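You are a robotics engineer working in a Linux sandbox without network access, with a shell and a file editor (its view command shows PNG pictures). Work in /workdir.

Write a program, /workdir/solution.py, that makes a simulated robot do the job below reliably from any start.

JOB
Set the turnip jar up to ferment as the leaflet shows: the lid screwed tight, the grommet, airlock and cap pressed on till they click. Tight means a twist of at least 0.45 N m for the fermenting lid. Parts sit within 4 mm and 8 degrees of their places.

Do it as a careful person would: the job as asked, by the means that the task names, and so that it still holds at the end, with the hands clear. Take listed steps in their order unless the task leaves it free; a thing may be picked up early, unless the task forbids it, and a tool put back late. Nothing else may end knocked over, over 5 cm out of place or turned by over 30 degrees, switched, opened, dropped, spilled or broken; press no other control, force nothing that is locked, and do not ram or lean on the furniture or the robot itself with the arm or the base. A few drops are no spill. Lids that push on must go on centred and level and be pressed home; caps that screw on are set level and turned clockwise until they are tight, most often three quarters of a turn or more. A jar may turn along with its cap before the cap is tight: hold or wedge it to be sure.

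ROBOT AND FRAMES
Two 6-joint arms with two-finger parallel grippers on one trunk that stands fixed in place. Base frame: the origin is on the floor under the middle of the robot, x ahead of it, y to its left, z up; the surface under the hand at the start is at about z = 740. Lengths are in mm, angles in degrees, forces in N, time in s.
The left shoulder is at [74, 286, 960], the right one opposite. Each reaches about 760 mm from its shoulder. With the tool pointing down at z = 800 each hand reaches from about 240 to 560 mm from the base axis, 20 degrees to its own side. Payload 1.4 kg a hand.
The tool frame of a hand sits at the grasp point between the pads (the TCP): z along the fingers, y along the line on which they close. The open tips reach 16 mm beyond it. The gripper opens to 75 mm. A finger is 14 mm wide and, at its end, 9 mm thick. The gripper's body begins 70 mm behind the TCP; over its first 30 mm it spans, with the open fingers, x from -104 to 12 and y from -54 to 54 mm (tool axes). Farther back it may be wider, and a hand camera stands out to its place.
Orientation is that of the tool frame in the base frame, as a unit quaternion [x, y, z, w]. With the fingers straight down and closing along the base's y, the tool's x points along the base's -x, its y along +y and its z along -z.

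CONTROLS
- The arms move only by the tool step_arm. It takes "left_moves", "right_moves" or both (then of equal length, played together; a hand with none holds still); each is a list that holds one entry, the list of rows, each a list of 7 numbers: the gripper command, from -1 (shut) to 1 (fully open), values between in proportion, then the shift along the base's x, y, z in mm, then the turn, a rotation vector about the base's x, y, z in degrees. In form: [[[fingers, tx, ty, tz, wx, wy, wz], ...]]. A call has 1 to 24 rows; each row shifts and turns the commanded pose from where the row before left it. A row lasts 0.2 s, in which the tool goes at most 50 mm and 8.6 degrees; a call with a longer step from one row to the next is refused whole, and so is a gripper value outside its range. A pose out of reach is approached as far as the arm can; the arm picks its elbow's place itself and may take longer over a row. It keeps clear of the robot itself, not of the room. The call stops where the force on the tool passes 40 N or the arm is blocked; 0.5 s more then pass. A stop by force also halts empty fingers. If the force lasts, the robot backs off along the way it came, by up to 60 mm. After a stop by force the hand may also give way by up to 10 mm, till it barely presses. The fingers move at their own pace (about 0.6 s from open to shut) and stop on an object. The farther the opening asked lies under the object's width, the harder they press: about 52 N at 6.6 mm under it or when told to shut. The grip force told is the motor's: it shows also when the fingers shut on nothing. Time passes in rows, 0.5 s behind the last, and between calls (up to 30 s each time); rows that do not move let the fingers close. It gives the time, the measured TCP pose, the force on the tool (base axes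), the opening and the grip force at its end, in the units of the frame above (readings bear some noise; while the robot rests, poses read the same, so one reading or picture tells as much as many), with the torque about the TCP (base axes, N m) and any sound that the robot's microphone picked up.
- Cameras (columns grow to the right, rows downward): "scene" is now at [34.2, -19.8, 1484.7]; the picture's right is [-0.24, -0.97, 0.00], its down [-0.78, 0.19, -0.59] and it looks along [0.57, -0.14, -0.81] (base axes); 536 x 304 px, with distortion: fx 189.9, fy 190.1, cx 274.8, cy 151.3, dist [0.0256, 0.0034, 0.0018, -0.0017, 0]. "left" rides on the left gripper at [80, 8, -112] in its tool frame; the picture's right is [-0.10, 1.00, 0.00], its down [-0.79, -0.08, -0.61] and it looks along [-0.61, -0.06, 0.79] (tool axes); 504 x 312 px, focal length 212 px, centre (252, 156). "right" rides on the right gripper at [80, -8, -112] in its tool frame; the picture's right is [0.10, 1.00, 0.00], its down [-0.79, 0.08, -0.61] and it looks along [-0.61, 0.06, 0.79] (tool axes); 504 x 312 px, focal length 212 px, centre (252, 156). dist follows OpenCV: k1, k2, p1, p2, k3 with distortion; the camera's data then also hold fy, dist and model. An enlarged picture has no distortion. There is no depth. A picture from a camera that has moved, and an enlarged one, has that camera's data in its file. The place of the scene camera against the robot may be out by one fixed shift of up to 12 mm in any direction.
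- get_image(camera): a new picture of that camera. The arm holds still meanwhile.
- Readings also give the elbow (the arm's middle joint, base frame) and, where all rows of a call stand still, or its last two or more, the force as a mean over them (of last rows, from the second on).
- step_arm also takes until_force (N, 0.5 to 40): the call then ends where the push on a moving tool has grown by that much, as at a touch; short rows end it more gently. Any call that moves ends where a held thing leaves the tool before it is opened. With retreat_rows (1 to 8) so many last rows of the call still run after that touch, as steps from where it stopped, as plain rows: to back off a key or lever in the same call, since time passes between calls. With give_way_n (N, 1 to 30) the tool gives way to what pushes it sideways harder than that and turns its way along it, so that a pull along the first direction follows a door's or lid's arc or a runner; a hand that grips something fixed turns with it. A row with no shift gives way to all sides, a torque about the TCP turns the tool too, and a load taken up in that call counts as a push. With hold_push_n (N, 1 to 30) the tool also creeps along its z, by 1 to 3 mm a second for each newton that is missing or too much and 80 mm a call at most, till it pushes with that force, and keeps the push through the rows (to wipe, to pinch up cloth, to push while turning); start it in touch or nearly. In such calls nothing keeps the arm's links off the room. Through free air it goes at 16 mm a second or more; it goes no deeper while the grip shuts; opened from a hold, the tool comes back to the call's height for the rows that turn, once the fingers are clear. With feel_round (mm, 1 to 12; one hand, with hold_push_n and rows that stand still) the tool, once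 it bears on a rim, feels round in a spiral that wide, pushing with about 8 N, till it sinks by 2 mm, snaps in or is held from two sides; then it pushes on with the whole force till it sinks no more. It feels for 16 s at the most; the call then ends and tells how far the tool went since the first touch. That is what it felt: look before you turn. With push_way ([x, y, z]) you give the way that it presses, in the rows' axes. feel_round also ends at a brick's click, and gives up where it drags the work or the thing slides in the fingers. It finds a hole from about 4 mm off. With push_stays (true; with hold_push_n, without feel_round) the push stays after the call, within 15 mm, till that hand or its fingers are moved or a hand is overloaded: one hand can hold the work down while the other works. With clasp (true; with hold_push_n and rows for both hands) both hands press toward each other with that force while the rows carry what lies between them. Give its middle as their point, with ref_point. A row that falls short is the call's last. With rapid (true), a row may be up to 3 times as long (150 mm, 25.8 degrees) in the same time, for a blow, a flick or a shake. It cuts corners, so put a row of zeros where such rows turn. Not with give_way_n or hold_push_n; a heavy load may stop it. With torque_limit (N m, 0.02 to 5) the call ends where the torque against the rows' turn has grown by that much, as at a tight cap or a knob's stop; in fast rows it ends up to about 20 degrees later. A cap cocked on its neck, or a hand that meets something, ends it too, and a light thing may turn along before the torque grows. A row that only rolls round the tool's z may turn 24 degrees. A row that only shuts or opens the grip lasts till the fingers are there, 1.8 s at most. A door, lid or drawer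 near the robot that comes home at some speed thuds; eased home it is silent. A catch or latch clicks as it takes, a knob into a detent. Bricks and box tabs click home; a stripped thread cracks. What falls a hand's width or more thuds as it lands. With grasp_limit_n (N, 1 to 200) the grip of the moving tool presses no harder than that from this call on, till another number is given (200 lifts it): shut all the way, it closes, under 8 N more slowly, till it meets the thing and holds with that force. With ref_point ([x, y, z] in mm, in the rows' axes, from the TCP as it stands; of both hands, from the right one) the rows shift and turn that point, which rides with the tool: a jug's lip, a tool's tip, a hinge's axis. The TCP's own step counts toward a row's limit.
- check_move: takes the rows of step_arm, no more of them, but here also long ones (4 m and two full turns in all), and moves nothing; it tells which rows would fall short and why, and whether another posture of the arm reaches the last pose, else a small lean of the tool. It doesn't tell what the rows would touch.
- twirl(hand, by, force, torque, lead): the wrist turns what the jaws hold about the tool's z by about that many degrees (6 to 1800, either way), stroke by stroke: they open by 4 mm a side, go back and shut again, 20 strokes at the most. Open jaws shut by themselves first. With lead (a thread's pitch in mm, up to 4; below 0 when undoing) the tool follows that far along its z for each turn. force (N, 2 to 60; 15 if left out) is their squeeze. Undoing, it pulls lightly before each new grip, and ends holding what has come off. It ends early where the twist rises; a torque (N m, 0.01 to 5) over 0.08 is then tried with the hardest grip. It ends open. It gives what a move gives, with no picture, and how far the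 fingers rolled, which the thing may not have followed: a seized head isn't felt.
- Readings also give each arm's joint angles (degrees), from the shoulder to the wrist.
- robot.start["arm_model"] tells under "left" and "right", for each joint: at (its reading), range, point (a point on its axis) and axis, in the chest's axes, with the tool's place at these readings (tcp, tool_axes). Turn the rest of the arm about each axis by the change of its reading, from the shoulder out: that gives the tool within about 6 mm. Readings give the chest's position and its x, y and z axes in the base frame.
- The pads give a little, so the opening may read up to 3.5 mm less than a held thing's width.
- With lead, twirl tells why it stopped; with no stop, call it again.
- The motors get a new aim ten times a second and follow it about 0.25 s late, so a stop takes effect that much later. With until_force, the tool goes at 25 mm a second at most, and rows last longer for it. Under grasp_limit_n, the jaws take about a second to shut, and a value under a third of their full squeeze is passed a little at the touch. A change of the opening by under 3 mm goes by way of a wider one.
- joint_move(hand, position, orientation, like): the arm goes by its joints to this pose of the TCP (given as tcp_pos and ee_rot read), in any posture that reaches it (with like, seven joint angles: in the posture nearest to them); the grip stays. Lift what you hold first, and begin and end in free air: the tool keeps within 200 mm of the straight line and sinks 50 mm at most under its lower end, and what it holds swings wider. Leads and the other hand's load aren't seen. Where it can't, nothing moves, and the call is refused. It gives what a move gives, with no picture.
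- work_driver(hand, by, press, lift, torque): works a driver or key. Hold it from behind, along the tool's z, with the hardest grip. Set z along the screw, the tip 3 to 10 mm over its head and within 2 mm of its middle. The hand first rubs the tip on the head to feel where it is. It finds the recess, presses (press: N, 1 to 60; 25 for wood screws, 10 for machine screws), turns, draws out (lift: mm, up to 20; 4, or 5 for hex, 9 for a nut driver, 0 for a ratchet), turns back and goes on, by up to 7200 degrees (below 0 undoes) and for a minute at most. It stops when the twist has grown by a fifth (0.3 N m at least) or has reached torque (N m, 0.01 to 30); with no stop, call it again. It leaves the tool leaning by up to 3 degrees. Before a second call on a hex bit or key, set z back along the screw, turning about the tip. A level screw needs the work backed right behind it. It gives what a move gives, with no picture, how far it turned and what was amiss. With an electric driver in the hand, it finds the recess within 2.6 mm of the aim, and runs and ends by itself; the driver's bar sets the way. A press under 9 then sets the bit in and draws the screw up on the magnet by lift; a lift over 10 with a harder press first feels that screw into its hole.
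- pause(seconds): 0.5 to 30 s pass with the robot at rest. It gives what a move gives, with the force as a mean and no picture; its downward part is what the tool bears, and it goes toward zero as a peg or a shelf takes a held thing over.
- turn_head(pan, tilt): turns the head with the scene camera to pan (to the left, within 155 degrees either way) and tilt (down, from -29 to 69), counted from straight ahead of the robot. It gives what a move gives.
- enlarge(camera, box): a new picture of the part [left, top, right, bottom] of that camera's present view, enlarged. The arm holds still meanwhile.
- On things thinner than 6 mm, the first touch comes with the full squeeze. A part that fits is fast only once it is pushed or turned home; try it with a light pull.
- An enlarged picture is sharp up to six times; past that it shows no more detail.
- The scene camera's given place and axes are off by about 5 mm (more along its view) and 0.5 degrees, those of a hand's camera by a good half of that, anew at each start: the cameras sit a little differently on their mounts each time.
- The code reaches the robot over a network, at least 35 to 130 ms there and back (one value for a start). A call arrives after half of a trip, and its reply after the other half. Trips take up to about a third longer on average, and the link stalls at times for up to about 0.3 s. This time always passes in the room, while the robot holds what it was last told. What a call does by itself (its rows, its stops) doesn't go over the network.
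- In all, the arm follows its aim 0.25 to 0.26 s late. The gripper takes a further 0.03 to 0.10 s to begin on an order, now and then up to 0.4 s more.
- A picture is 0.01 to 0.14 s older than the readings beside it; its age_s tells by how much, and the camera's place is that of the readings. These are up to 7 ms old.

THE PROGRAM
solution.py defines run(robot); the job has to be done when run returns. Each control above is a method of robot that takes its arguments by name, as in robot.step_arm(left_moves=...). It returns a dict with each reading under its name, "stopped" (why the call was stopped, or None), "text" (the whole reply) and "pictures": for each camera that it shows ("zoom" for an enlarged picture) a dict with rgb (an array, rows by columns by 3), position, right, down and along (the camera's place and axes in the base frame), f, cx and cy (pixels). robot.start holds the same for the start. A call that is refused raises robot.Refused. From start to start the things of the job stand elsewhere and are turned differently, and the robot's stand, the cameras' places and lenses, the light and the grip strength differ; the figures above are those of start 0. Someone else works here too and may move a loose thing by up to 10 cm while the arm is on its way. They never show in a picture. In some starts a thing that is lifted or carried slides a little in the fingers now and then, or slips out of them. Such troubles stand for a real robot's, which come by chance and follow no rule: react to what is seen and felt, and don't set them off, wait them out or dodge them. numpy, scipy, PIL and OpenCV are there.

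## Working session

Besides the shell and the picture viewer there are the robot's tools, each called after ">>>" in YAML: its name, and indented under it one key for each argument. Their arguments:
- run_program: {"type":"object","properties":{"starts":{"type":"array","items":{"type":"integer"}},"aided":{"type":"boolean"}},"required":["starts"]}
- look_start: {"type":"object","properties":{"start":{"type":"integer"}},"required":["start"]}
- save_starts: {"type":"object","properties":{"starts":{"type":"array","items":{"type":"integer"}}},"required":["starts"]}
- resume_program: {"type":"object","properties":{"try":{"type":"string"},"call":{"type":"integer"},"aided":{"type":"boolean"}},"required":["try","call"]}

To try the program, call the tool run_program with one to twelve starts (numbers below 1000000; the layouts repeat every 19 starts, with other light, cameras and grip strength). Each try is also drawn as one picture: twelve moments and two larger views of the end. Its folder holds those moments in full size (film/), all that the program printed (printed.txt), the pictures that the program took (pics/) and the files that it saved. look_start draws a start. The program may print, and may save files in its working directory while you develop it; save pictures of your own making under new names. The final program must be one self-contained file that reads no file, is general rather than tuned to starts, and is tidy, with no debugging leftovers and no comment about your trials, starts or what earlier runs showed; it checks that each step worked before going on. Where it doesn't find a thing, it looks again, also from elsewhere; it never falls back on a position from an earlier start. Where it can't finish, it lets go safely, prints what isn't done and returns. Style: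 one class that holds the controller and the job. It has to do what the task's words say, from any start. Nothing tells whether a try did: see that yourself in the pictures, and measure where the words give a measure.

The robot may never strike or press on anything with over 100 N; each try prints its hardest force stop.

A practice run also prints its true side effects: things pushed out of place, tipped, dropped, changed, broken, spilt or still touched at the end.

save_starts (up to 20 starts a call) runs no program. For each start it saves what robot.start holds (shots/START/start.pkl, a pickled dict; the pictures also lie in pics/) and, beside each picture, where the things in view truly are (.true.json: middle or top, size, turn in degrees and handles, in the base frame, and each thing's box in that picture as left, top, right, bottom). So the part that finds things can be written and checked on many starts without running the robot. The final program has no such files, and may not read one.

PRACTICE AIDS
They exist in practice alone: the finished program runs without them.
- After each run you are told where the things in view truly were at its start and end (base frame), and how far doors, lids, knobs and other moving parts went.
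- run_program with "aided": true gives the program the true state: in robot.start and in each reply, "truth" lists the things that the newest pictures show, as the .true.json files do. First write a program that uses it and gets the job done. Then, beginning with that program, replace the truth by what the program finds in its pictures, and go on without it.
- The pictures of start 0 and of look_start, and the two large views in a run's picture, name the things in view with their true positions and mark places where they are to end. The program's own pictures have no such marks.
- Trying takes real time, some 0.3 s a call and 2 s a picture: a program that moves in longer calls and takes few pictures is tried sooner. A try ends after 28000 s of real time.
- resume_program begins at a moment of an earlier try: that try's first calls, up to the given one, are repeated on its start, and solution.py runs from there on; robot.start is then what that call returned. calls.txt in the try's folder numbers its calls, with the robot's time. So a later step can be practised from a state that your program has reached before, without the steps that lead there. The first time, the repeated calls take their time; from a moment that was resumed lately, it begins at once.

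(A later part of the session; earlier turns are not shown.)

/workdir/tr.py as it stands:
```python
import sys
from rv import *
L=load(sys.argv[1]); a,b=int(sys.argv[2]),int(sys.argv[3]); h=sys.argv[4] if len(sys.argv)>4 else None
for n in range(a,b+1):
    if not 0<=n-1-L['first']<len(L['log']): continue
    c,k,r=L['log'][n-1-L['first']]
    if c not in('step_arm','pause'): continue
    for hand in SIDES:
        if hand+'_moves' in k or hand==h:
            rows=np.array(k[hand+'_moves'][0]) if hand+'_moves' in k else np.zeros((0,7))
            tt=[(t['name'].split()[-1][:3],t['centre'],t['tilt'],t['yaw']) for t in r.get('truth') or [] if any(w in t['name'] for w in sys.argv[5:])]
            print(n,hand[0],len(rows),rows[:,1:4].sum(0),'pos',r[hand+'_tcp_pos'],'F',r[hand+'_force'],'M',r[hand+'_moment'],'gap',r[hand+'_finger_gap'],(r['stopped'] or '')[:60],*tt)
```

>>> run_program:
  starts: [6,2,4,9]
  aided: true

```text
start 6: the program ran to its end; ended at 1172 s after 651 calls; force stops 0; side effects: none; picture: runs/023_start6/film.png
truly, at the start (base frame, mm): turnip jar middle [407.0, 32.0, 815.0], turned -81.0 degrees; pickle follower middle [366.0, 247.0, 772.0], turned -155.0 degrees; stoneware weight middle [507.0, 360.0, 755.0], turned -103.0 degrees; stoneware weight middle [309.0, 343.0, 747.0], turned 90.0 degrees; jar gasket middle [548.0, 224.0, 761.0], turned -88.0 degrees; airlock bell middle [319.0, -250.0, 757.0], turned 129.0 degrees; fermenting lid middle [567.0, -146.0, 766.0], turned -5.0 degrees; lid grommet middle [381.0, -104.0, 758.0], turned -91.0 degrees; airlock cup middle [607.0, -283.0, 782.0], turned -83.0 degrees; airlock cap middle [448.0, -335.0, 752.0], turned -151.0 degrees; white fermenting board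 middle [491.0, 277.0, 748.0], turned -88.0 degrees; grey fermenting board middle [482.0, -197.0, 754.0], turned -87.0 degrees
truly, at the end (base frame, mm): turnip jar middle [409.0, 33.0, 815.0], turned -86.0 degrees; pickle follower middle [408.0, 12.0, 862.0], turned 171.0 degrees; stoneware weight middle [409.0, 12.0, 849.0], turned -158.0 degrees; jar gasket middle [410.0, 12.0, 888.0], turned -116.0 degrees; airlock bell middle [411.0, 12.0, 952.0], turned 150.0 degrees; fermenting lid middle [410.0, 12.0, 895.0], turned -165.0 degrees; lid grommet middle [410.0, 12.0, 915.0], turned -67.0 degrees; airlock cup middle [410.0, 12.0, 941.0], turned -39.0 degrees; airlock cap middle [324.0, -57.0, 747.0], turned 11.0 degrees; white fermenting board middle [491.0, 277.0, 748.0], turned -88.0 degrees; grey fermenting board middle [482.0, -197.0, 754.0], turned -87.0 degrees
495:cap has not gone home | 526:cup is not where it was seen | 545:cup is not where it was seen | 564:cup is not where it was seen | 583:cup is not where it was seen | 602:cup is not where it was seen | 621:cup is not where it was seen | 640:cup is not where it was seen | 651:Not done: cap

start 2: the program ran to its end; ended at 251 s after 162 calls; force stops 0; side effects: none; picture: runs/023_start2/film.png
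truly, at the start (base frame, mm): turnip jar middle [466.0, 28.0, 815.0], turned -81.0 degrees; pickle follower middle [417.0, 324.0, 772.0], turned -174.0 degrees; stoneware weight middle [334.0, 64.0, 747.0], turned -148.0 degrees; stoneware weight middle [584.0, -22.0, 747.0], turned 154.0 degrees; jar gasket middle [535.0, 216.0, 761.0], turned -91.0 degrees; airlock bell middle [335.0, -368.0, 757.0], turned 7.0 degrees; fermenting lid middle [480.0, -261.0, 766.0], turned 13.0 degrees; lid grommet middle [472.0, -356.0, 750.0], turned 178.0 degrees; airlock cup middle [612.0, -259.0, 774.0], turned 141.0 degrees; airlock cap middle [345.0, -38.0, 747.0], turned -150.0 degrees; white fermenting board middle [481.0, 273.0, 748.0], turned -91.0 degrees; grey fermenting board middle [476.0, -205.0, 754.0], turned -90.0 degrees
truly, at the end (base frame, mm): turnip jar middle [466.0, 28.0, 815.0], turned -81.0 degrees; pickle follower middle [469.0, 6.0, 862.0], turned 157.0 degrees; stoneware weight middle [334.0, 64.0, 747.0], turned -148.0 degrees; stoneware weight middle [584.0, -22.0, 747.0], turned 154.0 degrees; jar gasket middle [535.0, 216.0, 761.0], turned -91.0 degrees; airlock bell middle [335.0, -368.0, 757.0], turned 7.0 degrees; fermenting lid middle [480.0, -261.0, 766.0], turned 13.0 degrees; lid grommet middle [472.0, -356.0, 750.0], turned 178.0 degrees; airlock cup middle [612.0, -259.0, 774.0], turned 141.0 degrees; airlock cap middle [345.0, -38.0, 747.0], turned -150.0 degrees; white fermenting board middle [481.0, 273.0, 748.0], turned -91.0 degrees; grey fermenting board middle [476.0, -205.0, 754.0], turned -90.0 degrees
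93:weight is not where it was seen | 106:weight is not where it was seen | 119:no way to bring weight to jar | 130:no way to bring weight to jar | 138:no way to bring weight to jar | 146:no way to bring weight to jar | 154:no way to bring weight to jar | 162:no way to bring weight to jar | 162:Not done: weight, weight, gasket, lid, grommet, cup, bell, c

start 4: the program ran to its end; ended at 462 s after 247 calls; force stops 0; side effects: none; picture: runs/023_start4/film.png
truly, at the start (base frame, mm): turnip jar middle [580.0, -63.0, 815.0], turned -151.0 degrees; pickle follower middle [424.0, 5.0, 768.0], turned 157.0 degrees; stoneware weight middle [471.0, 290.0, 753.0], turned 128.0 degrees; stoneware weight middle [482.0, 105.0, 755.0], turned 101.0 degrees; jar gasket middle [590.0, 109.0, 761.0], turned -89.0 degrees; airlock bell middle [369.0, -266.0, 751.0], turned 87.0 degrees; fermenting lid middle [571.0, -266.0, 766.0], turned 3.0 degrees; lid grommet middle [378.0, -320.0, 750.0], turned -98.0 degrees; airlock cup middle [444.0, -209.0, 782.0], turned -38.0 degrees; airlock cap middle [540.0, -465.0, 747.0], turned -172.0 degrees; white fermenting board middle [534.0, 163.0, 748.0], turned -89.0 degrees; grey fermenting board middle [525.0, -288.0, 754.0], turned -90.0 degrees
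truly, at the end (base frame, mm): turnip jar middle [580.0, -63.0, 815.0], turned -151.0 degrees; pickle follower middle [563.0, -70.0, 862.0], turned 137.0 degrees; stoneware weight middle [471.0, 290.0, 753.0], turned 128.0 degrees; stoneware weight middle [446.0, -6.0, 747.0], turned 97.0 degrees; jar gasket middle [590.0, 109.0, 761.0], turned -89.0 degrees; airlock bell middle [369.0, -266.0, 751.0], turned 87.0 degrees; fermenting lid middle [571.0, -266.0, 766.0], turned 3.0 degrees; lid grommet middle [378.0, -320.0, 750.0], turned -98.0 degrees; airlock cup middle [444.0, -209.0, 782.0], turned -38.0 degrees; airlock cap middle [540.0, -465.0, 747.0], turned -172.0 degrees; grey fermenting board middle [525.0, -288.0, 754.0], turned -90.0 degrees
102:weight is not where it was seen | 116:weight is not where it was seen | 133:weight is not where it was seen | 151:weight is not where it was seen | 184:weight is not to be seen in fingers | 201:weight is not to be seen in fingers | 219:weight is not to be seen in fingers | 237:weight is not to be seen in fingers | 247:Not done: weight, weight, gasket, lid, grommet, cup, bell, c

start 9: the program ran to its end; ended at 502 s after 256 calls; force stops 0; side effects: none; picture: runs/023_start9/film.png
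truly, at the start (base frame, mm): turnip jar middle [433.0, 38.0, 815.0], turned -89.0 degrees; pickle follower middle [521.0, 350.0, 772.0], turned -7.0 degrees; stoneware weight middle [268.0, 322.0, 747.0], turned -108.0 degrees; stoneware weight middle [297.0, 61.0, 747.0], turned -176.0 degrees; jar gasket middle [481.0, 210.0, 761.0], turned -90.0 degrees; airlock bell middle [523.0, 36.0, 757.0], turned 1.0 degrees; fermenting lid middle [421.0, -228.0, 766.0], turned -104.0 degrees; lid grommet middle [360.0, -40.0, 750.0], turned 145.0 degrees; airlock cup middle [274.0, -265.0, 774.0], turned -78.0 degrees; airlock cap middle [530.0, -43.0, 747.0], turned -98.0 degrees; white fermenting board middle [426.0, 265.0, 748.0], turned -90.0 degrees; grey fermenting board middle [426.0, -205.0, 754.0], turned -90.0 degrees
truly, at the end (base frame, mm): turnip jar middle [433.0, 38.0, 815.0], turned -89.0 degrees; pickle follower middle [433.0, 15.0, 862.0], turned -48.0 degrees; stoneware weight middle [318.0, 89.0, 757.0], turned -107.0 degrees; stoneware weight middle [297.0, 61.0, 747.0], turned -177.0 degrees; jar gasket middle [489.0, 203.0, 761.0], turned -91.0 degrees; airlock bell middle [523.0, 36.0, 757.0], turned 1.0 degrees; fermenting lid middle [421.0, -228.0, 766.0], turned -104.0 degrees; lid grommet middle [360.0, -40.0, 750.0], turned 145.0 degrees; airlock cup middle [274.0, -265.0, 774.0], turned -78.0 degrees; airlock cap middle [530.0, -43.0, 747.0], turned -98.0 degrees; white fermenting board middle [434.0, 259.0, 748.0], turned -91.0 degrees; grey fermenting board middle [426.0, -205.0, 754.0], turned -90.0 degrees
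89:weight is not where it was seen | 102:weight is not where it was seen | 120:weight is not where it was seen | 160:weight does not go in | 181:weight does not go in | 202:weight does not go in | 224:weight does not go in | 245:weight does not go in | 256:Not done: weight, weight, gasket, lid, grommet, cup, bell, c
```

```bash
cd /workdir; sed -n '/step 3/,$p' runs/023_start6/dev.txt | grep -v 'survey\|sight\|inspect' | cut -c1-170 | head -90
```

```text
[147] --- step 3 gasket 249s cpu53
[148] vantage left [424.4  45.3 962.2]
[150] refit jar sc0.83/0.72 [409.3   6.4 816.4] T1.0 err[-1.  -4.4  1.4] T0 y-81 
[150] refit follower sc0.98/1.00 [407.6   6.6 865.2] T0.5 err[-0.4 -3.4  3.2] T0 y175 [-1.7  0.2]
[150] --- step 3 gasket 254s cpu54
[162] pick gasket hd-10 left [ 2.6 40. ] tilt25 cost-1.0 to hd-40 
[171] load sc0.87/0.79 n1 gap 9.4 [  0.9 -39.8  13.5] phi25 [539.3 222.7 785.1] T2.8 err[-2.7 -2.3  2.1] T3 y-81
[171] onward left [ 2.6 40. ] tilt25 cost0.1 to hd-40 
[177] load sc0.87/0.80 n1 gap 9.4 [  1.2 -40.4  13.3] phi25 [408.    6.4 902.8] T0.3 err[-1.  -3.6  2.8] T1 y-111
[178] refit jar sc0.80/0.48 [408.9   7.3 818.6] T0.1 err[-1.5 -3.4  3.6] T0 y-81 
[182]   lean 3.0 2.5 [-1.7  0.1 -3. ] [-2.0, 0.7, -1.1] [407.1   7.5 890.2] T0.3 err[-2.9 -3.5  2.2] T0 y-111
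[182] enter True [-1.7  0.1 -1.4] 7.5
[184]   lean 3.0  [-2.2 -0.6 -2.3] [-0.8, 0.6, 0.4] [406.6   6.8 889.3] T0.1 err[-3.4 -4.2  1.3] T0 y-111
[185]   lean 4.0  [-1.4  0.5 -2.2] [-1.0, -1.0, 1.7] [407.4   7.9 889.3] T0.4 err[-2.6 -3.1  1.3] T0 y-111
[189] refit jar sc0.77/0.20 [409.4   7.2 819.3] T0.2 err[-1.  -3.6  4.3] T0 y-81 
[189] confirm gasket sc0.88/0.96 off [-0.5  0.4 -0.4] [408.9   7.6 891.9] T0.3 err[-1.1 -3.4  3.9] T0 y-111 high sc0.88/0.96 [-0.5  0.4 -0.4]
[189] --- step 4 lid 327s cpu61
[200] pick lid hd10 right [11.1  0. ] tilt30 cost-1.5 to hd40 
[209] load sc0.79/0.84 n1 gap 51.0 [ 6.7 -0.1 17.9] phi30 [ 557.  -152.1  784.6] T2.8 err[-1.  -4.1  1.6] T3 y-5
[209] onward right [11.1  0. ] tilt30 cost0.0 to hd40 
[214] load sc0.79/0.84 n1 gap 51.0 [ 6.1  0.1 18. ] phi30 [407.7   6.9 913.7] T1.2 err[ 0.7 -4.1  1.7] T1 y25
[215] refit jar sc0.78/0.25 [409.2   8.1 815.9] T0.8 err[-1.1 -2.6  0.9] T0 y-81 
[218] enter True [-0.7 -0.1  6.9] 16.0
[220]   lean 3.0  [-1.5 -0.3  0. ] [0.0, -2.2, 2.3] [407.7   8.  902.3] T0.6 err[-2.3 -3.   1.3] T0 y24
[221]   lean 4.0  [-1.4 -0.3  0.1] [2.9, 0.8, 5.6] [407.6   7.8 902.3] T0.8 err[-2.4 -3.2  1.3] T0 y24
[225] refit jar sc0.82/0.10 [407.7   9.2 816.1] T0.1 err[-1.3 -1.5  1.1] T0 y-82 
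[225] confirm lid sc0.82/0.96 off [ 0.5 -0.7  6.7] [408.2   8.5 902.7] T0.8 err[-1.8 -2.5  1.7] T0 y24 high sc0.38/1.00 [ 1.7  1.1 14.4]
[225] --- step 5 grommet 392s cpu71
[240] stroke right first110 span110 tilt30 turned109 [0.17, 0.15, 0.13, 0.09, 0.11] [('jar', 815.0, -82.0), ('lid', 900.0, -85.0)]
[255] stroke right first110 span110 tilt30 turned109 [0.18, 0.15, 0.14, 0.12, 0.11] [('jar', 815.0, -82.0), ('lid', 899.0, 165.0)]
[270] stroke right first110 span110 tilt30 turned109 [0.11, 0.15, 0.16, 0.11, 0.12] [('jar', 815.0, -82.0), ('lid', 897.0, 54.0)]
[285] stroke right first110 span110 tilt30 turned109 [0.13, 0.13, 0.1, 0.12, 0.15] [('jar', 815.0, -82.0), ('lid', 896.0, -56.0)]
[300] stroke right first110 span110 tilt30 turned108 [0.17, 0.17, 0.16, 0.12, 0.44] [('jar', 815.0, -87.0), ('lid', 895.0, -166.0)]
[300] --- step 5 grommet 564s cpu73
[309] hold {'cost': 0.6, 'hand': 'left', 'by': 0.0, 'aslant': 10.0, 'tilt': 40.0}
[313] handle gap 12.2 [('jar', 815.0, -86.0), ('lid', 895.0, -164.0)]
[323] stroke right first100 span110 tilt20 turned2 [0.92] [('jar', 815.0, -86.0), ('lid', 895.0, -165.0)]
[325] --- step 5 grommet 610s cpu76
[338] pick grommet hd20 right [9.3 0. ] tilt40 cost-1.1 to hd40 
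[347] load sc0.92/0.73 n1 gap 24.9 [ 5.1  0.2 15. ] phi40 [ 377.2 -107.5  795.6] T0.9 err[-2.8 -3.5  0.6] T1 y-91
[347] onward right [9.3 0. ] tilt40 cost0.2 to hd40 
[352] load sc0.92/0.72 n1 gap 24.9 [ 4.6  0.1 15.5] phi40 [413.6   9.6 934. ] T0.2 err[-0.4 -2.4  1. ] T1 y-72
[353] refit lid sc0.78/0.91 [409.6   9.5 896.3] T0.8 err[-1.4 -2.5  1.3] T0 y-165 
[355] enter True [-0.3 -0.7  2.8] 11.0
[356]   lean 3.0  [-1.1 -0.7  0.7] [-1.0, -0.9, 1.9] [408.6   8.9 915.1] T0.6 err[-1.4 -3.1  0.1] T1 y-71
[357]   lean 6.0  [-1.2 -1.1 -0.1] [-1.2, -0.6, 5.4] [408.5   8.5 914.2] T0.4 err[-1.5 -2.5 -0.8] T1 y-71
[358]   lean 9.0  [-1.8 -1.5 -0.7] [-0.8, -0.5, 8.1] [407.9   8.  913.6] T0.1 err[-2.1 -3.  -0.4] T1 y-72
[359]   lean 12.0  [-2.7 -2.6 -2.4] [-1.3, -1.5, 11.1] [406.9   6.9 911.9] T0.2 err[-3.1 -4.1 -2.1] T1 y-72
[360]   lean 15.0  [-3.2 -2.8 -3.2] [-0.7, -2.1, 14.6] [406.4   6.8 911.1] T0.5 err[-3.6 -4.2 -2.9] T0 y-72
[361]   lean 18.0  [-3.4 -3.1 -3.6] [-0.8, -1.2, 16.8] [406.    6.3 910.6] T0.9 err[-4.  -5.7 -3.4] T0 y-72
[362] STOPPED stopped in row 9 (right hand): the arm was blocked (hand on something outside); the commanded pose is now the measured one
[362]   lean 21.0  [-0.7 -0.8 -0.2] [0.0, -0.4, 4.0] [408.9   8.9 914.1] T0.8 err[-1.1 -3.1  0.1] T0 y-72
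[363] STOPPED stopped in row 12 (right hand): the arm was blocked (hand on something outside); the commanded pose is now the measured one
[363]   lean 24.0  [-1.3 -1.3 -1. ] [-1.6, -0.8, 5.6] [408.2   8.2 913.3] T0.9 err[-1.8 -3.8 -0.7] T0 y-72
[364] STOPPED stopped in row 10 (right hand): the arm was blocked (hand on something outside); the commanded pose is now the measured one
[364]   lean 26.0  [-1.  -1.  -0.8] [-1.0, 0.3, 4.7] [408.4   8.4 913.4] T1.3 err[-1.6 -3.6 -0.6] T0 y-72
[371]   lean 3.0  [-2.6 -2.4 -4.4] [-0.3, -0.4, 2.4] [409.8   9.3 913.6] T0.1 err[-0.2 -2.7 -1.4] T0 y-70
[372] HEARD snap
[372]   lean 6.0  [-2.9 -2.8 -6.2] [1.0, 0.1, 4.6] [409.5   8.9 911.8] T0.1 err[-0.5 -3.1 -2.2] T0 y-70
[376] refit lid sc0.85/0.35 [409.7  10.2 896.6] T0.9 err[-0.3 -1.8  1.6] T0 y-165 
[376] confirm grommet sc0.91/0.82 off [ 0.2 -0.2  0.2] [409.9  10.  914.8] T0.9 err[-0.1 -2.   0.8] T0 y-70 high sc0.37/0.84 [-0.1 -0.5  5. ]
[376] --- step 6 cup 708s cpu81
[388] pick cup hd-0 right [5.9 0. ] tilt30 cost-1.5 to hd40 
[397] load sc0.83/0.63 n1 gap 34.9 [ 7.8  0.1 13.5] phi33 [ 601.  -288.6  803.2] T3.0 err[ 1.  -5.6 -0.8] T2 y-83
[397] onward right [5.9 0. ] tilt35 cost0.8 to hd40 
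[403] load sc0.86/0.62 n1 gap 34.9 [ 7.2  0.1 13.8] phi33 [412.3   9.7 968.3] T0.3 err[ 2.3 -1.3  0.3] T1 y-43
[404] refit lid sc0.77/0.67 [410.8   9.5 895.9] T0.7 err[ 0.8 -2.5  0.9] T0 y-165 
[408] enter True [ 0.4  0.1 13.4] 19.0
[409] HEARD snap, pop
[409]   lean 3.0  [ 0.   0.3 -0.5] [-1.4, -1.3, 1.5] [410.9   9.8 940.1] T0.2 err[ 0.9 -1.2  0.1] T1 y-43
[413] refit lid sc0.59/0.40 [409.6  10.  896. ] T0.5 err[-0.4 -2.   1. ] T0 y-165 
[413] confirm cup sc0.83/0.96 off [ 2.5  1.3 -0.8] [412.1  11.2 939.9] T0.9 err[ 2.1 -0.8 -1.1] T0 y-44 high sc0.36/0.92 [1.7 0.4 5.3]
[413] --- step 7 bell 770s cpu86
[423] vantage right [ 341.  -242.2  818.4]
[424] hollow -0.19 end [-0. -0.  1.] at 40
[427] pick bell hd30 right [13.  0.] tilt30 cost-1.4 to hd40 
[436] load sc0.70/0.68 n1 gap 19.8 [ 6.   0.7 20.4] phi31 [ 312.7 -251.7  795.3] T2.9 err[-1.3 -1.7  0.3] T2 y136
[436] onward right [13.  0.] tilt30 cost0.2 to hd40 
[441] load sc0.66/0.69 n1 gap 19.8 [ 6.3  0.8 19.5] phi32 [411.7  10.2 998.6] T3.8 err[ 1.7 -1.8  0.6] T1 y145
[442] refit cup sc0.83/0.87 [412.5  11.2 939.6] T0.8 err[ 2.5 -0.8 -1.4] T0 y-44 
[450] refit cup sc0.82/0.82 [413.4  11.8 939. ] T0.9 err[ 3.4 -0.2 -2. ] T0 y-43 
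[450] confirm bell sc0.56/1.00 off [-0.3  0.1  6.3] [413.1  11.8 951.6] T0.9 err[ 2.1 -0.2 -0.4] T0 y146 high sc0.19/1.00 [-0.2  0.1 25.9]
[450] --- step 8 cap 836s cpu91
[462] pick cap hd-90 right [0.5 0. ] tilt25 cost-0.6 to hd40 
[471] load sc0.61/0.65 n1 gap 41.0 [ 0.4 -0.4  7.3] phi26 [ 438.6 -340.7  782.4] T14.9 err[-2.4 -6.7 -1.6] T14 y-151
[471] onward right [0.5 0. ] tilt25 cost0.3 to hd40 
[477] load sc0.52/0.45 n6 gap 41.0 [ 2.1 -1.5  3.8] phi28 [411.1   6.2 987.7] T5.6 err[ 0.1 -6.8  2.7] T1 y-22
[478] refit cup sc0.74/0.68 [412.3   9.8 939.5] T1.5 err[ 2.3 -2.2 -1.5] T0 y-43 
[481]   lean 3.0 2.5 [ 1.6 -0.7 -0. ] [1.2, -1.2, 3.1] [413.7   8.4 984.7] T1.3 err[-1.3 -5.6  1.7] T6 y-22
[482]   lean 3.0 4.5 [ 1.8 -1.1  0.9] [-1.6, -2.6, 2.1] [414.    8.  984.6] T1.8 err[-2.  -6.   1.6] T6 y-22
```

```bash
cd /workdir && python rv.py 023_start6 442 450 471 477 478 526; python tr.py 023_start6 405 413 right grommet cup | cut -c1-210; sed -n '/^\[482/,/^\[527/p' runs/023_start6/dev.txt | cut -c1-150 | grep -v lean
```

```text
405 r 12 [-1.4 -0.2 -4.8] pos [415.0, 6.0, 973.2] F [2.0, 2.3, 1.0] M [-0.02, 0.0, -0.02] gap 34.9  ('gro', [410.0, 12.0, 914.0], 0, -70.0) ('cup', [409.0, 10.0, 960.0], 1, -43.0)
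406 r 11 [-0.4  1.4  3. ] pos [414.7, 7.7, 981.8] F [0.1, 0.1, 0.1] M [0.02, 0.04, 0.01] gap 34.9  ('gro', [410.0, 12.0, 914.0], 0, -70.0) ('cup', [409.0, 12.0, 969.0], 2, -43.0)
407 r 12 [-0.1 -0.3 -5.6] pos [416.1, 8.2, 974.1] F [0.6, 0.9, -0.3] M [-0.01, -0.01, 0.01] gap 34.9  ('gro', [410.0, 12.0, 914.0], 0, -70.0) ('cup', [410.0, 12.0, 961.0], 1, -43.0)
408 r 12 [ -1.4  -0.7 -10.9] pos [415.1, 7.6, 966.5] F [1.3, 0.2, 0.2] M [0.0, -0.01, 0.0] gap 34.9  ('gro', [410.0, 12.0, 914.0], 0, -70.0) ('cup', [410.0, 11.0, 954.0], 1, -43.0)
409 r 9 [ -8.   -7.  -25.2] pos [414.8, 7.8, 952.7] F [-1.4, -1.3, 1.5] M [0.02, -0.03, -0.05] gap 34.9  ('gro', [410.0, 12.0, 914.0], 1, -70.0) ('cup', [410.0, 11.0, 940.0], 1, -43.0)
410 r 6 [ 8.   7.1 15.8] pos [415.2, 8.2, 956.0] F [-2.1, -1.8, -0.4] M [-0.01, -0.02, 0.04] gap 34.9  ('gro', [410.0, 12.0, 917.0], 1, -70.0) ('cup', [410.0, 11.0, 943.0], 1, -43.0)
411 r 3 [0. 0. 0.] pos [415.5, 7.9, 956.0] F [-2.1, -1.9, -0.5] M [0.0, -0.02, 0.0] gap 50.1  ('gro', [410.0, 12.0, 915.0], 0, -71.0) ('cup', [410.0, 12.0, 941.0], 0, -44.0)
412 r 11 [-0.5 -0.4 54. ] pos [414.6, 7.3, 1008.6] F [-3.8, -2.7, -2.7] M [0.05, -0.04, 0.01] gap 50.1  ('gro', [410.0, 12.0, 915.0], 0, -71.0) ('cup', [410.0, 12.0, 941.0], 0, -44.0)
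[482] enter False [ 1.8 -1.1 15.8] 12.0
[493] HEARD thud
[495] refit cup sc0.89/0.19 [410.6  11.3 939.5] T1.9 err[ 0.6 -0.7 -1.5] T0 y-39 
[495] RAISE confirm RuntimeError('the cap has not gone home') sc0.00/1.00
[495] >> Trouble: the cap has not gone home
[498] --- step 8 cap 933s cpu96
[507] survey cap_T90 jar [408.2  11.  814.3] 93.0
[510] inspect cap sc0.81/1.00 [ 697.1 -362.4  761.1] T90.3 err[ 3.1 -3.4  0.1] T90 y-85
[510] pick cap hd6 right [0.5 0. ] tilt-40 cost3.9 to hd-57 
[514] inspect cap sc0.76/1.00 [ 695.  -365.   761.1] T90.1 err[ 1.  -6.   0.1] T90 y-85
[519] load sc1.00/0.70 n1 gap 40.9 [-3.1 -0.1  9.7] phi-40 [ 689.8 -363.2  781.1] T88.4 err[ 0.8 -6.2  1.1] T88 y-84
[519] onward right [0.5 0. ] tilt-40 cost5.4 to hd-57 
[522] sight lid sc0.74/0.34 [407.   10.4 895.6] T1.2 err[-3.  -1.6  0.6] T0 y-165
[525] load sc0.99/0.71 n1 gap 40.9 [-2.  -0.1 10.4] phi-40 [409.6   9.  996.2] T1.7 err[ 0.6 -5.   1.2] T2 y-112
[526] refit cup sc0.00/0.00 [409.3  10.8 939.9] T1.9 err[-0.7 -1.2 -1.1] T0 y-39 
[526] RAISE step RuntimeError('the cup is not where it was seen') sc0.00/0.00
[526] >> Trouble: the cup is not where it was seen
[528] --- step 8 cap 984s cpu101
[538] survey  jar [407.   10.4 814.7] 93.0
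[538] onward right [0.5 0. ] tilt-40 cost5.3 to hd-57 
[541] sight lid sc0.76/0.34 [406.7  10.4 895.5] T1.2 err[-3.3 -1.6  0.5] T0 y-165
[544] load sc0.99/0.70 n1 gap 40.9 [-2.  -0.4 10.4] phi-41 [409.    8.8 987.8] T1.0 err[ 0.  -5.2  1.8] T1 y-112
[545] refit cup sc0.00/0.00 [409.   10.8 939.8] T1.9 err[-1.  -1.2 -1.2] T0 y-39 
[545] RAISE step RuntimeError('the cup is not where it was seen') sc0.00/0.00
[545] >> Trouble: the cup is not where it was seen
[547] --- step 8 cap 1010s cpu103
[557] survey  jar [406.7  10.4 814.6] 93.0
[557] onward right [0.5 0. ] tilt-40 cost5.5 to hd-57 
[560] sight lid sc0.81/0.36 [406.8  10.5 895.4] T1.2 err[-3.2 -1.5  0.4] T0 y-165
[563] load sc0.99/0.70 n1 gap 40.9 [-1.9 -0.4 10.5] phi-40 [409.1   9.6 990.3] T2.2 err[-0.9 -4.4  1.3] T1 y-112
[564] refit cup sc0.00/0.00 [409.1  10.9 939.8] T1.9 err[-0.9 -1.1 -1.2] T0 y-39 
[564] RAISE step RuntimeError('the cup is not where it was seen') sc0.00/0.00
[564] >> Trouble: the cup is not where it was seen
[566] --- step 8 cap 1037s cpu105
[576] survey  jar [406.8  10.5 814.5] 93.0
[576] onward right [0.5 0. ] tilt-40 cost5.4 to hd-57 
[579] sight lid sc0.79/0.34 [406.8  10.3 895.1] T1.2 err[-3.2 -1.7  0.1] T0 y-165
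[582] load sc0.99/0.70 n1 gap 40.9 [-2.3 -0.4 10.5] phi-40 [408.6   9.6 988.7] T2.5 err[-0.4 -4.4  1.7] T1 y-112
[583] refit cup sc0.00/0.00 [409.1  10.6 939.4] T1.9 err[-0.9 -1.4 -1.6] T0 y-39 
[583] RAISE step RuntimeError('the cup is not where it was seen') sc0.00/0.00
[583] >> Trouble: the cup is not where it was seen
[585] --- step 8 cap 1064s cpu107
[595] survey  jar [406.8  10.3 814.1] 93.0
[595] onward right [0.5 0. ] tilt-40 cost5.3 to hd-57 
[598] sight lid sc0.74/0.33 [407.2  10.5 895.2] T1.1 err[-2.8 -1.5  0.2] T0 y-165
[601] load sc0.99/0.70 n1 gap 40.9 [-1.9 -0.3 10.3] phi-40 [410.    9.5 988.8] T1.1 err[-0.  -3.5  1.8] T1 y-112
[602] refit cup sc0.00/0.00 [409.5  10.9 939.5] T1.9 err[-0.5 -1.1 -1.5] T0 y-39 
[602] RAISE step RuntimeError('the cup is not where it was seen') sc0.00/0.00
[602] >> Trouble: the cup is not where it was seen
[604] --- step 8 cap 1091s cpu110
[614] survey  jar [407.2  10.5 814.3] 93.0
[614] onward right [0.5 0. ] tilt-40 cost5.4 to hd-57 
[617] sight lid sc0.82/0.34 [406.8  10.4 895. ] T1.3 err[-3.2 -1.6 -0. ] T0 y-165
[620] load sc0.99/0.70 n1 gap 40.9 [-2.2 -0.3 10.6] phi-40 [409.1   9.  988.7] T1.9 err[ 0.1 -5.   1.7] T1 y-113
[621] refit cup sc0.00/0.00 [409.1  10.8 939.3] T1.9 err[-0.9 -1.2 -1.7] T0 y-39 
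[621] RAISE step RuntimeError('the cup is not where it was seen') sc0.00/0.00
[621] >> Trouble: the cup is not where it was seen
[623] --- step 8 cap 1118s cpu112
[633] survey  jar [406.8  10.4 814. ] 93.0
[633] onward right [0.5 0. ] tilt-40 cost5.4 to hd-57 
[636] sight lid sc0.77/0.35 [406.7  10.4 895. ] T1.3 err[-3.3 -1.6 -0. ] T0 y-165
[639] load sc0.99/0.71 n1 gap 40.9 [-2.1 -0.2 10.5] phi-40 [409.7   9.4 994.4] T1.9 err[-0.3 -3.6  1.4] T1 y-113
[640] refit cup sc0.00/0.00 [409.   10.8 939.3] T1.9 err[-1.  -1.2 -1.7] T0 y-39 
[640] RAISE step RuntimeError('the cup is not where it was seen') sc0.00/0.00
[640] >> Trouble: the cup is not where it was seen
[651] >> Not done: cap
[651] END cpu115
```

View /workdir/tmp/a.png

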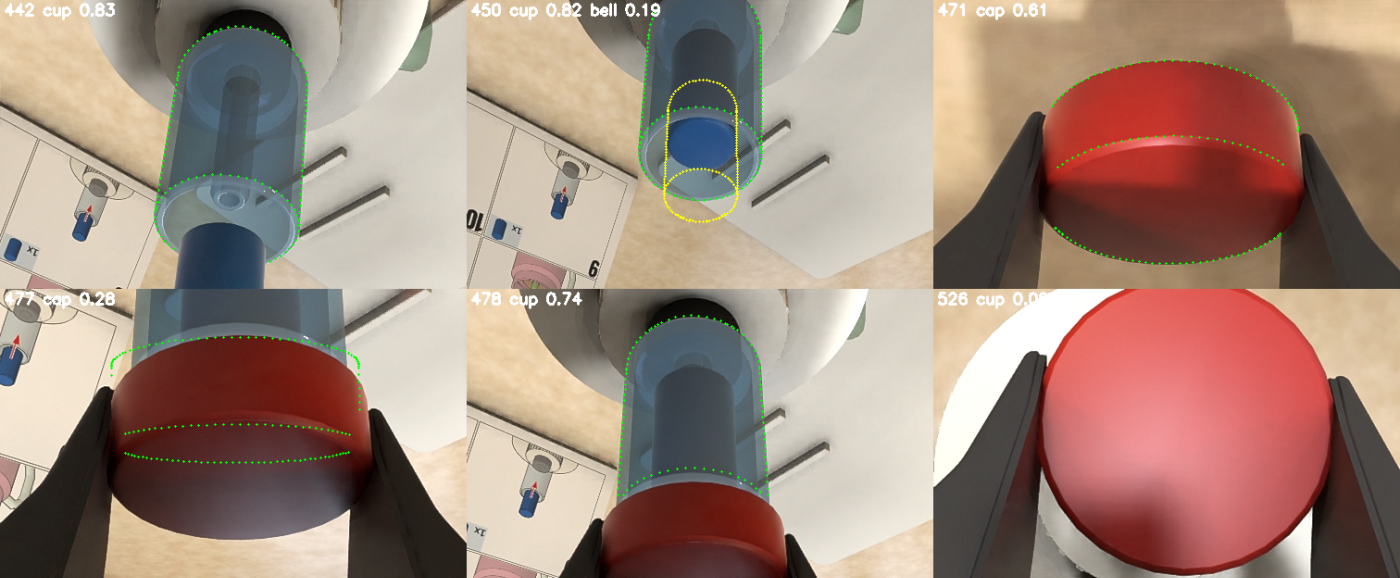

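```bash
cd /workdir && ls && wc -l src/*.py
```

```text
build.sh
calib_prof.py
dat.py
devlib.py
ev.py
kin.py
mont.py
pics
runs
rv.py
shots
solution.py
src
start0
tmp
tr.py
vdev.py
    72 src/10_geom.py
   121 src/20_shapes.py
   258 src/30_vision.py
   224 src/32_survey.py
   251 src/40_arm.py
   627 src/50_job.py
   482 src/52_job.py
   107 src/95_dev.py
    31 src/base_dev.py
    44 src/kin_dev.py
  2217 total
```

```bash
cd /workdir && cat src/10_geom.py src/20_shapes.py
```

```text
import itertools
from types import SimpleNamespace as Data

import cv2
import numpy as np
from scipy.spatial.transform import Rotation

UP = np.array([0.0, 0.0, 1.0])
TABLE = 740.0
BOARD = 8.0


# ---------------------------------------------------------------- geometry

def norm(v):
    return float(np.linalg.norm(v))


def unit(v):
    v = np.asarray(v, float)
    return v / np.maximum(np.linalg.norm(v, axis=-1, keepdims=True), 1e-9)


def turn(vector):
    """Rotation matrix of a rotation vector in degrees."""
    return cv2.Rodrigues(np.radians(np.asarray(vector, float)))[0]


def turn_of(matrix):
    """Rotation vector of a rotation matrix, in degrees."""
    return np.degrees(Rotation.from_matrix(matrix).as_rotvec())


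def angle(a, b):
    return float(np.degrees(np.arccos(np.clip(unit(a) @ unit(b), -1, 1))))


def swing(a, b):
    """The shortest rotation vector that takes direction a to direction b."""
    across = np.cross(unit(a), unit(b))
    return (unit(across) if norm(across) > 1e-6 else frame(a)[:, 0]) * angle(a, b)


def frame(axis):
    """A right-handed frame whose third column is the axis."""
    z = unit(axis)
    x = np.eye(3)[0 if abs(z[0]) < 0.8 else 1]
    x = unit(x - z * (x @ z))
    return np.array([x, np.cross(z, x), z]).T


def level(heading):
    """The level unit vector with this heading in degrees."""
    return np.array([np.cos(np.radians(heading)), np.sin(np.radians(heading)), 0.0])


def heading_of(v):
    return float(np.degrees(np.arctan2(v[1], v[0])))


def wrap(degrees):
    return (degrees + 180) % 360 - 180


def ramp(x, zero, one):
    return np.clip((x - zero) / (one - zero), 0, 1)


def pose(at, axis=UP):
    """Pose of a round part: its middle, and its axis, which points up once it is fitted."""
    return Data(at=np.array(at, float), axis=unit(axis))


# ---------------------------------------------------------------- the parts

def shape(outline, creases=(), tint=None):
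    """A solid of revolution from its half section (radius, height), with its middle as origin.

    Creases are the corners of the section that show as edges inside the silhouette. A clear part
    has a tint: the mix of tone channels that grows where the part lies in front of something.
    """
    section = np.array(outline, float)
    height = section[:, 1].max()
    section[:, 1] -= height / 2
    return Data(section=section, creases=creases, tint=tint, clear=tint is not None, height=height,
                radius=section[:, 0].max())


SHAPES = {
    'jar': shape([(0, 0), (48, 0), (52, 4), (52, 118.5), (44, 130), (44, 150), (0, 150)], (), (0, -1, -0.6)),
    'turnips': shape([(0, 0), (44.5, 0), (44.5, 94), (0, 94)]),
    'follower': shape([(0, 0), (36.2, 0), (37.5, 1.4), (37.5, 2.4), (6, 4), (6, 44.4), (3.7, 48), (0, 48)]),
    'weight': shape([(8.8, 0), (25.3, 0), (27, 1.7), (27, 12.3), (25.3, 14), (8.8, 14), (7.2, 12.4), (7.2, 1.6)],
                    (3, 6)),
    'gasket': shape([(35, 0), (37.8, 0), (38.4, 7.3), (45, 7.3), (45, 9.8), (35, 9.8)], (4, 5)),
    'lid': shape([(46, 0), (50, 0), (50, 19.8), (26, 19.8), (26, 35.8), (8.5, 35.8), (8.5, 17), (46, 17)],
                 (0, 1, 2, 3, 4, 5)),
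    'grommet': shape([(5, 0), (6.2, 0), (8.2, 2.6), (8.2, 10.7), (13, 10.7), (13, 21.3), (6.2, 21.3), (5.3, 19.5)],
                     (0, 4, 5, 7)),
    'cup': shape([(0, 0), (4.3, 0), (4.7, 2), (4.7, 18.8), (16.7, 18.8), (18, 20.9), (18, 68.3), (0, 68.3)], (6,), (0, -1, -0.4)),
    'bell': shape([(9, 0), (10.5, 0), (10.5, 33), (9.5, 34), (0, 34), (0, 32), (9, 32)], (0, 1, 2)),
    'cap': shape([(19, 0), (21, 0), (21, 13), (20, 14), (0, 14), (0, 12), (19, 12)], (0, 1, 2)),
}

# Height of each part's middle over the jar's foot, once it is in its place.
SEATS = {'jar': 75.0, 'turnips': 53.0, 'follower': 122.0, 'weight': 109.0, 'gasket': 148.0, 'lid': 155.0,
         'grommet': 173.0, 'cup': 199.7, 'bell': 206.0, 'cap': 229.0}


def likeness(name, tone):
    """How much each pixel has the colour of a part, from 0 to 1.

    A tone is lightness, red over green and blue over green, as logs relative to the table top.
    """
    light, u, v = tone[..., 0], tone[..., 1], tone[..., 2]
    if name == 'turnips':
        return ramp(u, 0.15, 0.4) * ramp(v - 0.2 * u, -0.05, 0.05)
    if name == 'follower':
        return ramp(-u - v, 0.3, 0.6) * ramp(-u, 0.12, 0.25)
    if name == 'weight':
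        return ramp(u + 0.6 * v, 0.06, 0.13) * ramp(u, 0.58, 0.45) * ramp(v, 0.25, 0.15) * ramp(light, -0.1, -0.25)
    if name == 'gasket':
        return ramp(u, 0.25, 0.4) * ramp(v + 0.25 * u, 0.04, -0.08)
    if name == 'cap':
        return ramp(u, 0.35, 0.6) * ramp(v - 0.35 * u, 0.07, -0.03) * ramp(v + 0.25 * u, -0.03, 0.07)
    if name == 'bell':
        return ramp(v - u, 0.4, 0.75)
    if name == 'cup':
        return ramp(-u, 0.14, 0.22) * ramp(v, 0.0, 0.12) * ramp(light, -1.4, -1.1)
    if name == 'grommet':
        return ramp(light, -0.95, -1.35) * ramp(np.hypot(u + 0.1, v - 0.17), 0.45, 0.3)
    if name == 'lid':
        return ramp(np.hypot(u + 0.08, v - 0.14), 0.2, 0.12) * ramp(light, -0.9, -0.5)
    return ramp(-u - 0.6 * v, 0.0, 0.15)


def first_hit(body, origin, rays):
    """Distance along each ray to a solid of revolution, all in the solid's own frame."""
    (r0, z0), (r1, z1) = body.section.T[:, :, None], np.roll(body.section, -1, 0).T[:, :, None]
    z1 = np.where(abs(z1 - z0) < 1e-3, z0 + 1e-3, z1)
    slope = (r1 - r0) / (z1 - z0)
    here = r0 + slope * (origin[2] - z0)
    rate = slope * rays[:, 2]
    a = rays[:, 0] ** 2 + rays[:, 1] ** 2 - rate ** 2
    b = rays[:, :2] @ origin[:2] - here * rate
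    c = origin[:2] @ origin[:2] - here ** 2
    with np.errstate(invalid='ignore', divide='ignore'):
        root = np.sqrt(b * b - a * c)
        t = np.array([(-b - root) / a, (-b + root) / a])
        share = (origin[2] + t * rays[:, 2] - z0) / (z1 - z0)
        return np.where((share >= 0) & (share <= 1) & (t > 0), t, np.inf).min((0, 1))


def hits(name, at, eye, points):
    """Distance from the eye to a part along the rays through these points."""
    axes = frame(at.axis)
    return first_hit(SHAPES[name], (eye - at.at) @ axes, unit(points - eye) @ axes)


def contour(name, at, eye, spacing):
    """The edges that a part shows from the eye: points, outward directions, and which lie on its silhouette."""
    body, axes = SHAPES[name], frame(at.axis)
    eye = (eye - at.at) @ axes
    points, along, corner = [], [], []
    for i, ((r, z), (r1, z1)) in enumerate(zip(body.section, np.roll(body.section, -1, 0))):
        if r > 0:
            a = np.linspace(0, 2 * np.pi, max(10, int(2 * np.pi * r / spacing)), endpoint=False)
            points.append(np.stack([r * np.cos(a), r * np.sin(a), np.full_like(a, z)], 1))
            along.append(np.stack([-np.sin(a), np.cos(a), 0 * a], 1))
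            corner.append(np.full(len(a), i))
        if r > 0 and r1 > 0 and z1 - z > 2.5:
            cos = (r + (r1 - r) / (z1 - z) * (eye[2] - z)) / max(np.hypot(*eye[:2]), 1e-6)
            count = int(np.ceil((z1 - z) / spacing))
            share = (np.arange(count)[:, None] + 0.5) / count
            for side in (-1, 1) if abs(cos) < 1 else ():
                a = np.arctan2(eye[1], eye[0]) + side * np.arccos(cos)
                p0, p1 = np.array([[k * np.cos(a), k * np.sin(a), h] for k, h in ((r, z), (r1, z1))])
                points.append(p0 + share * (p1 - p0))
                along.append(np.tile(unit(p1 - p0), (count, 1)))
                corner.append(np.full(count, -1 - i))
    points, along, corner = np.vstack(points), np.vstack(along), np.concatenate(corner)
    out = unit(np.cross(along, points - eye))
    depth = np.linalg.norm(points - eye, axis=1)
    plus, minus = (first_hit(body, eye, unit(points + side * 0.12 * out - eye)) for side in (1, -1))
    silhouette = np.isinf(plus) != np.isinf(minus)
    out[np.isinf(minus)] *= -1
    in_view = np.maximum(plus, minus) > depth - 0.6
    step = np.maximum(plus, minus) > np.minimum(plus, minus) + 6
    crease = np.isin(corner, body.creases)
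    keep = silhouette | (crease & (in_view | body.clear)) | (step & in_view & (np.minimum(plus, minus) > depth - 5))
    return Data(points=points[keep] @ axes.T + at.at, out=out[keep] @ axes.T, silhouette=silhouette[keep],
                corner=corner[keep])
```

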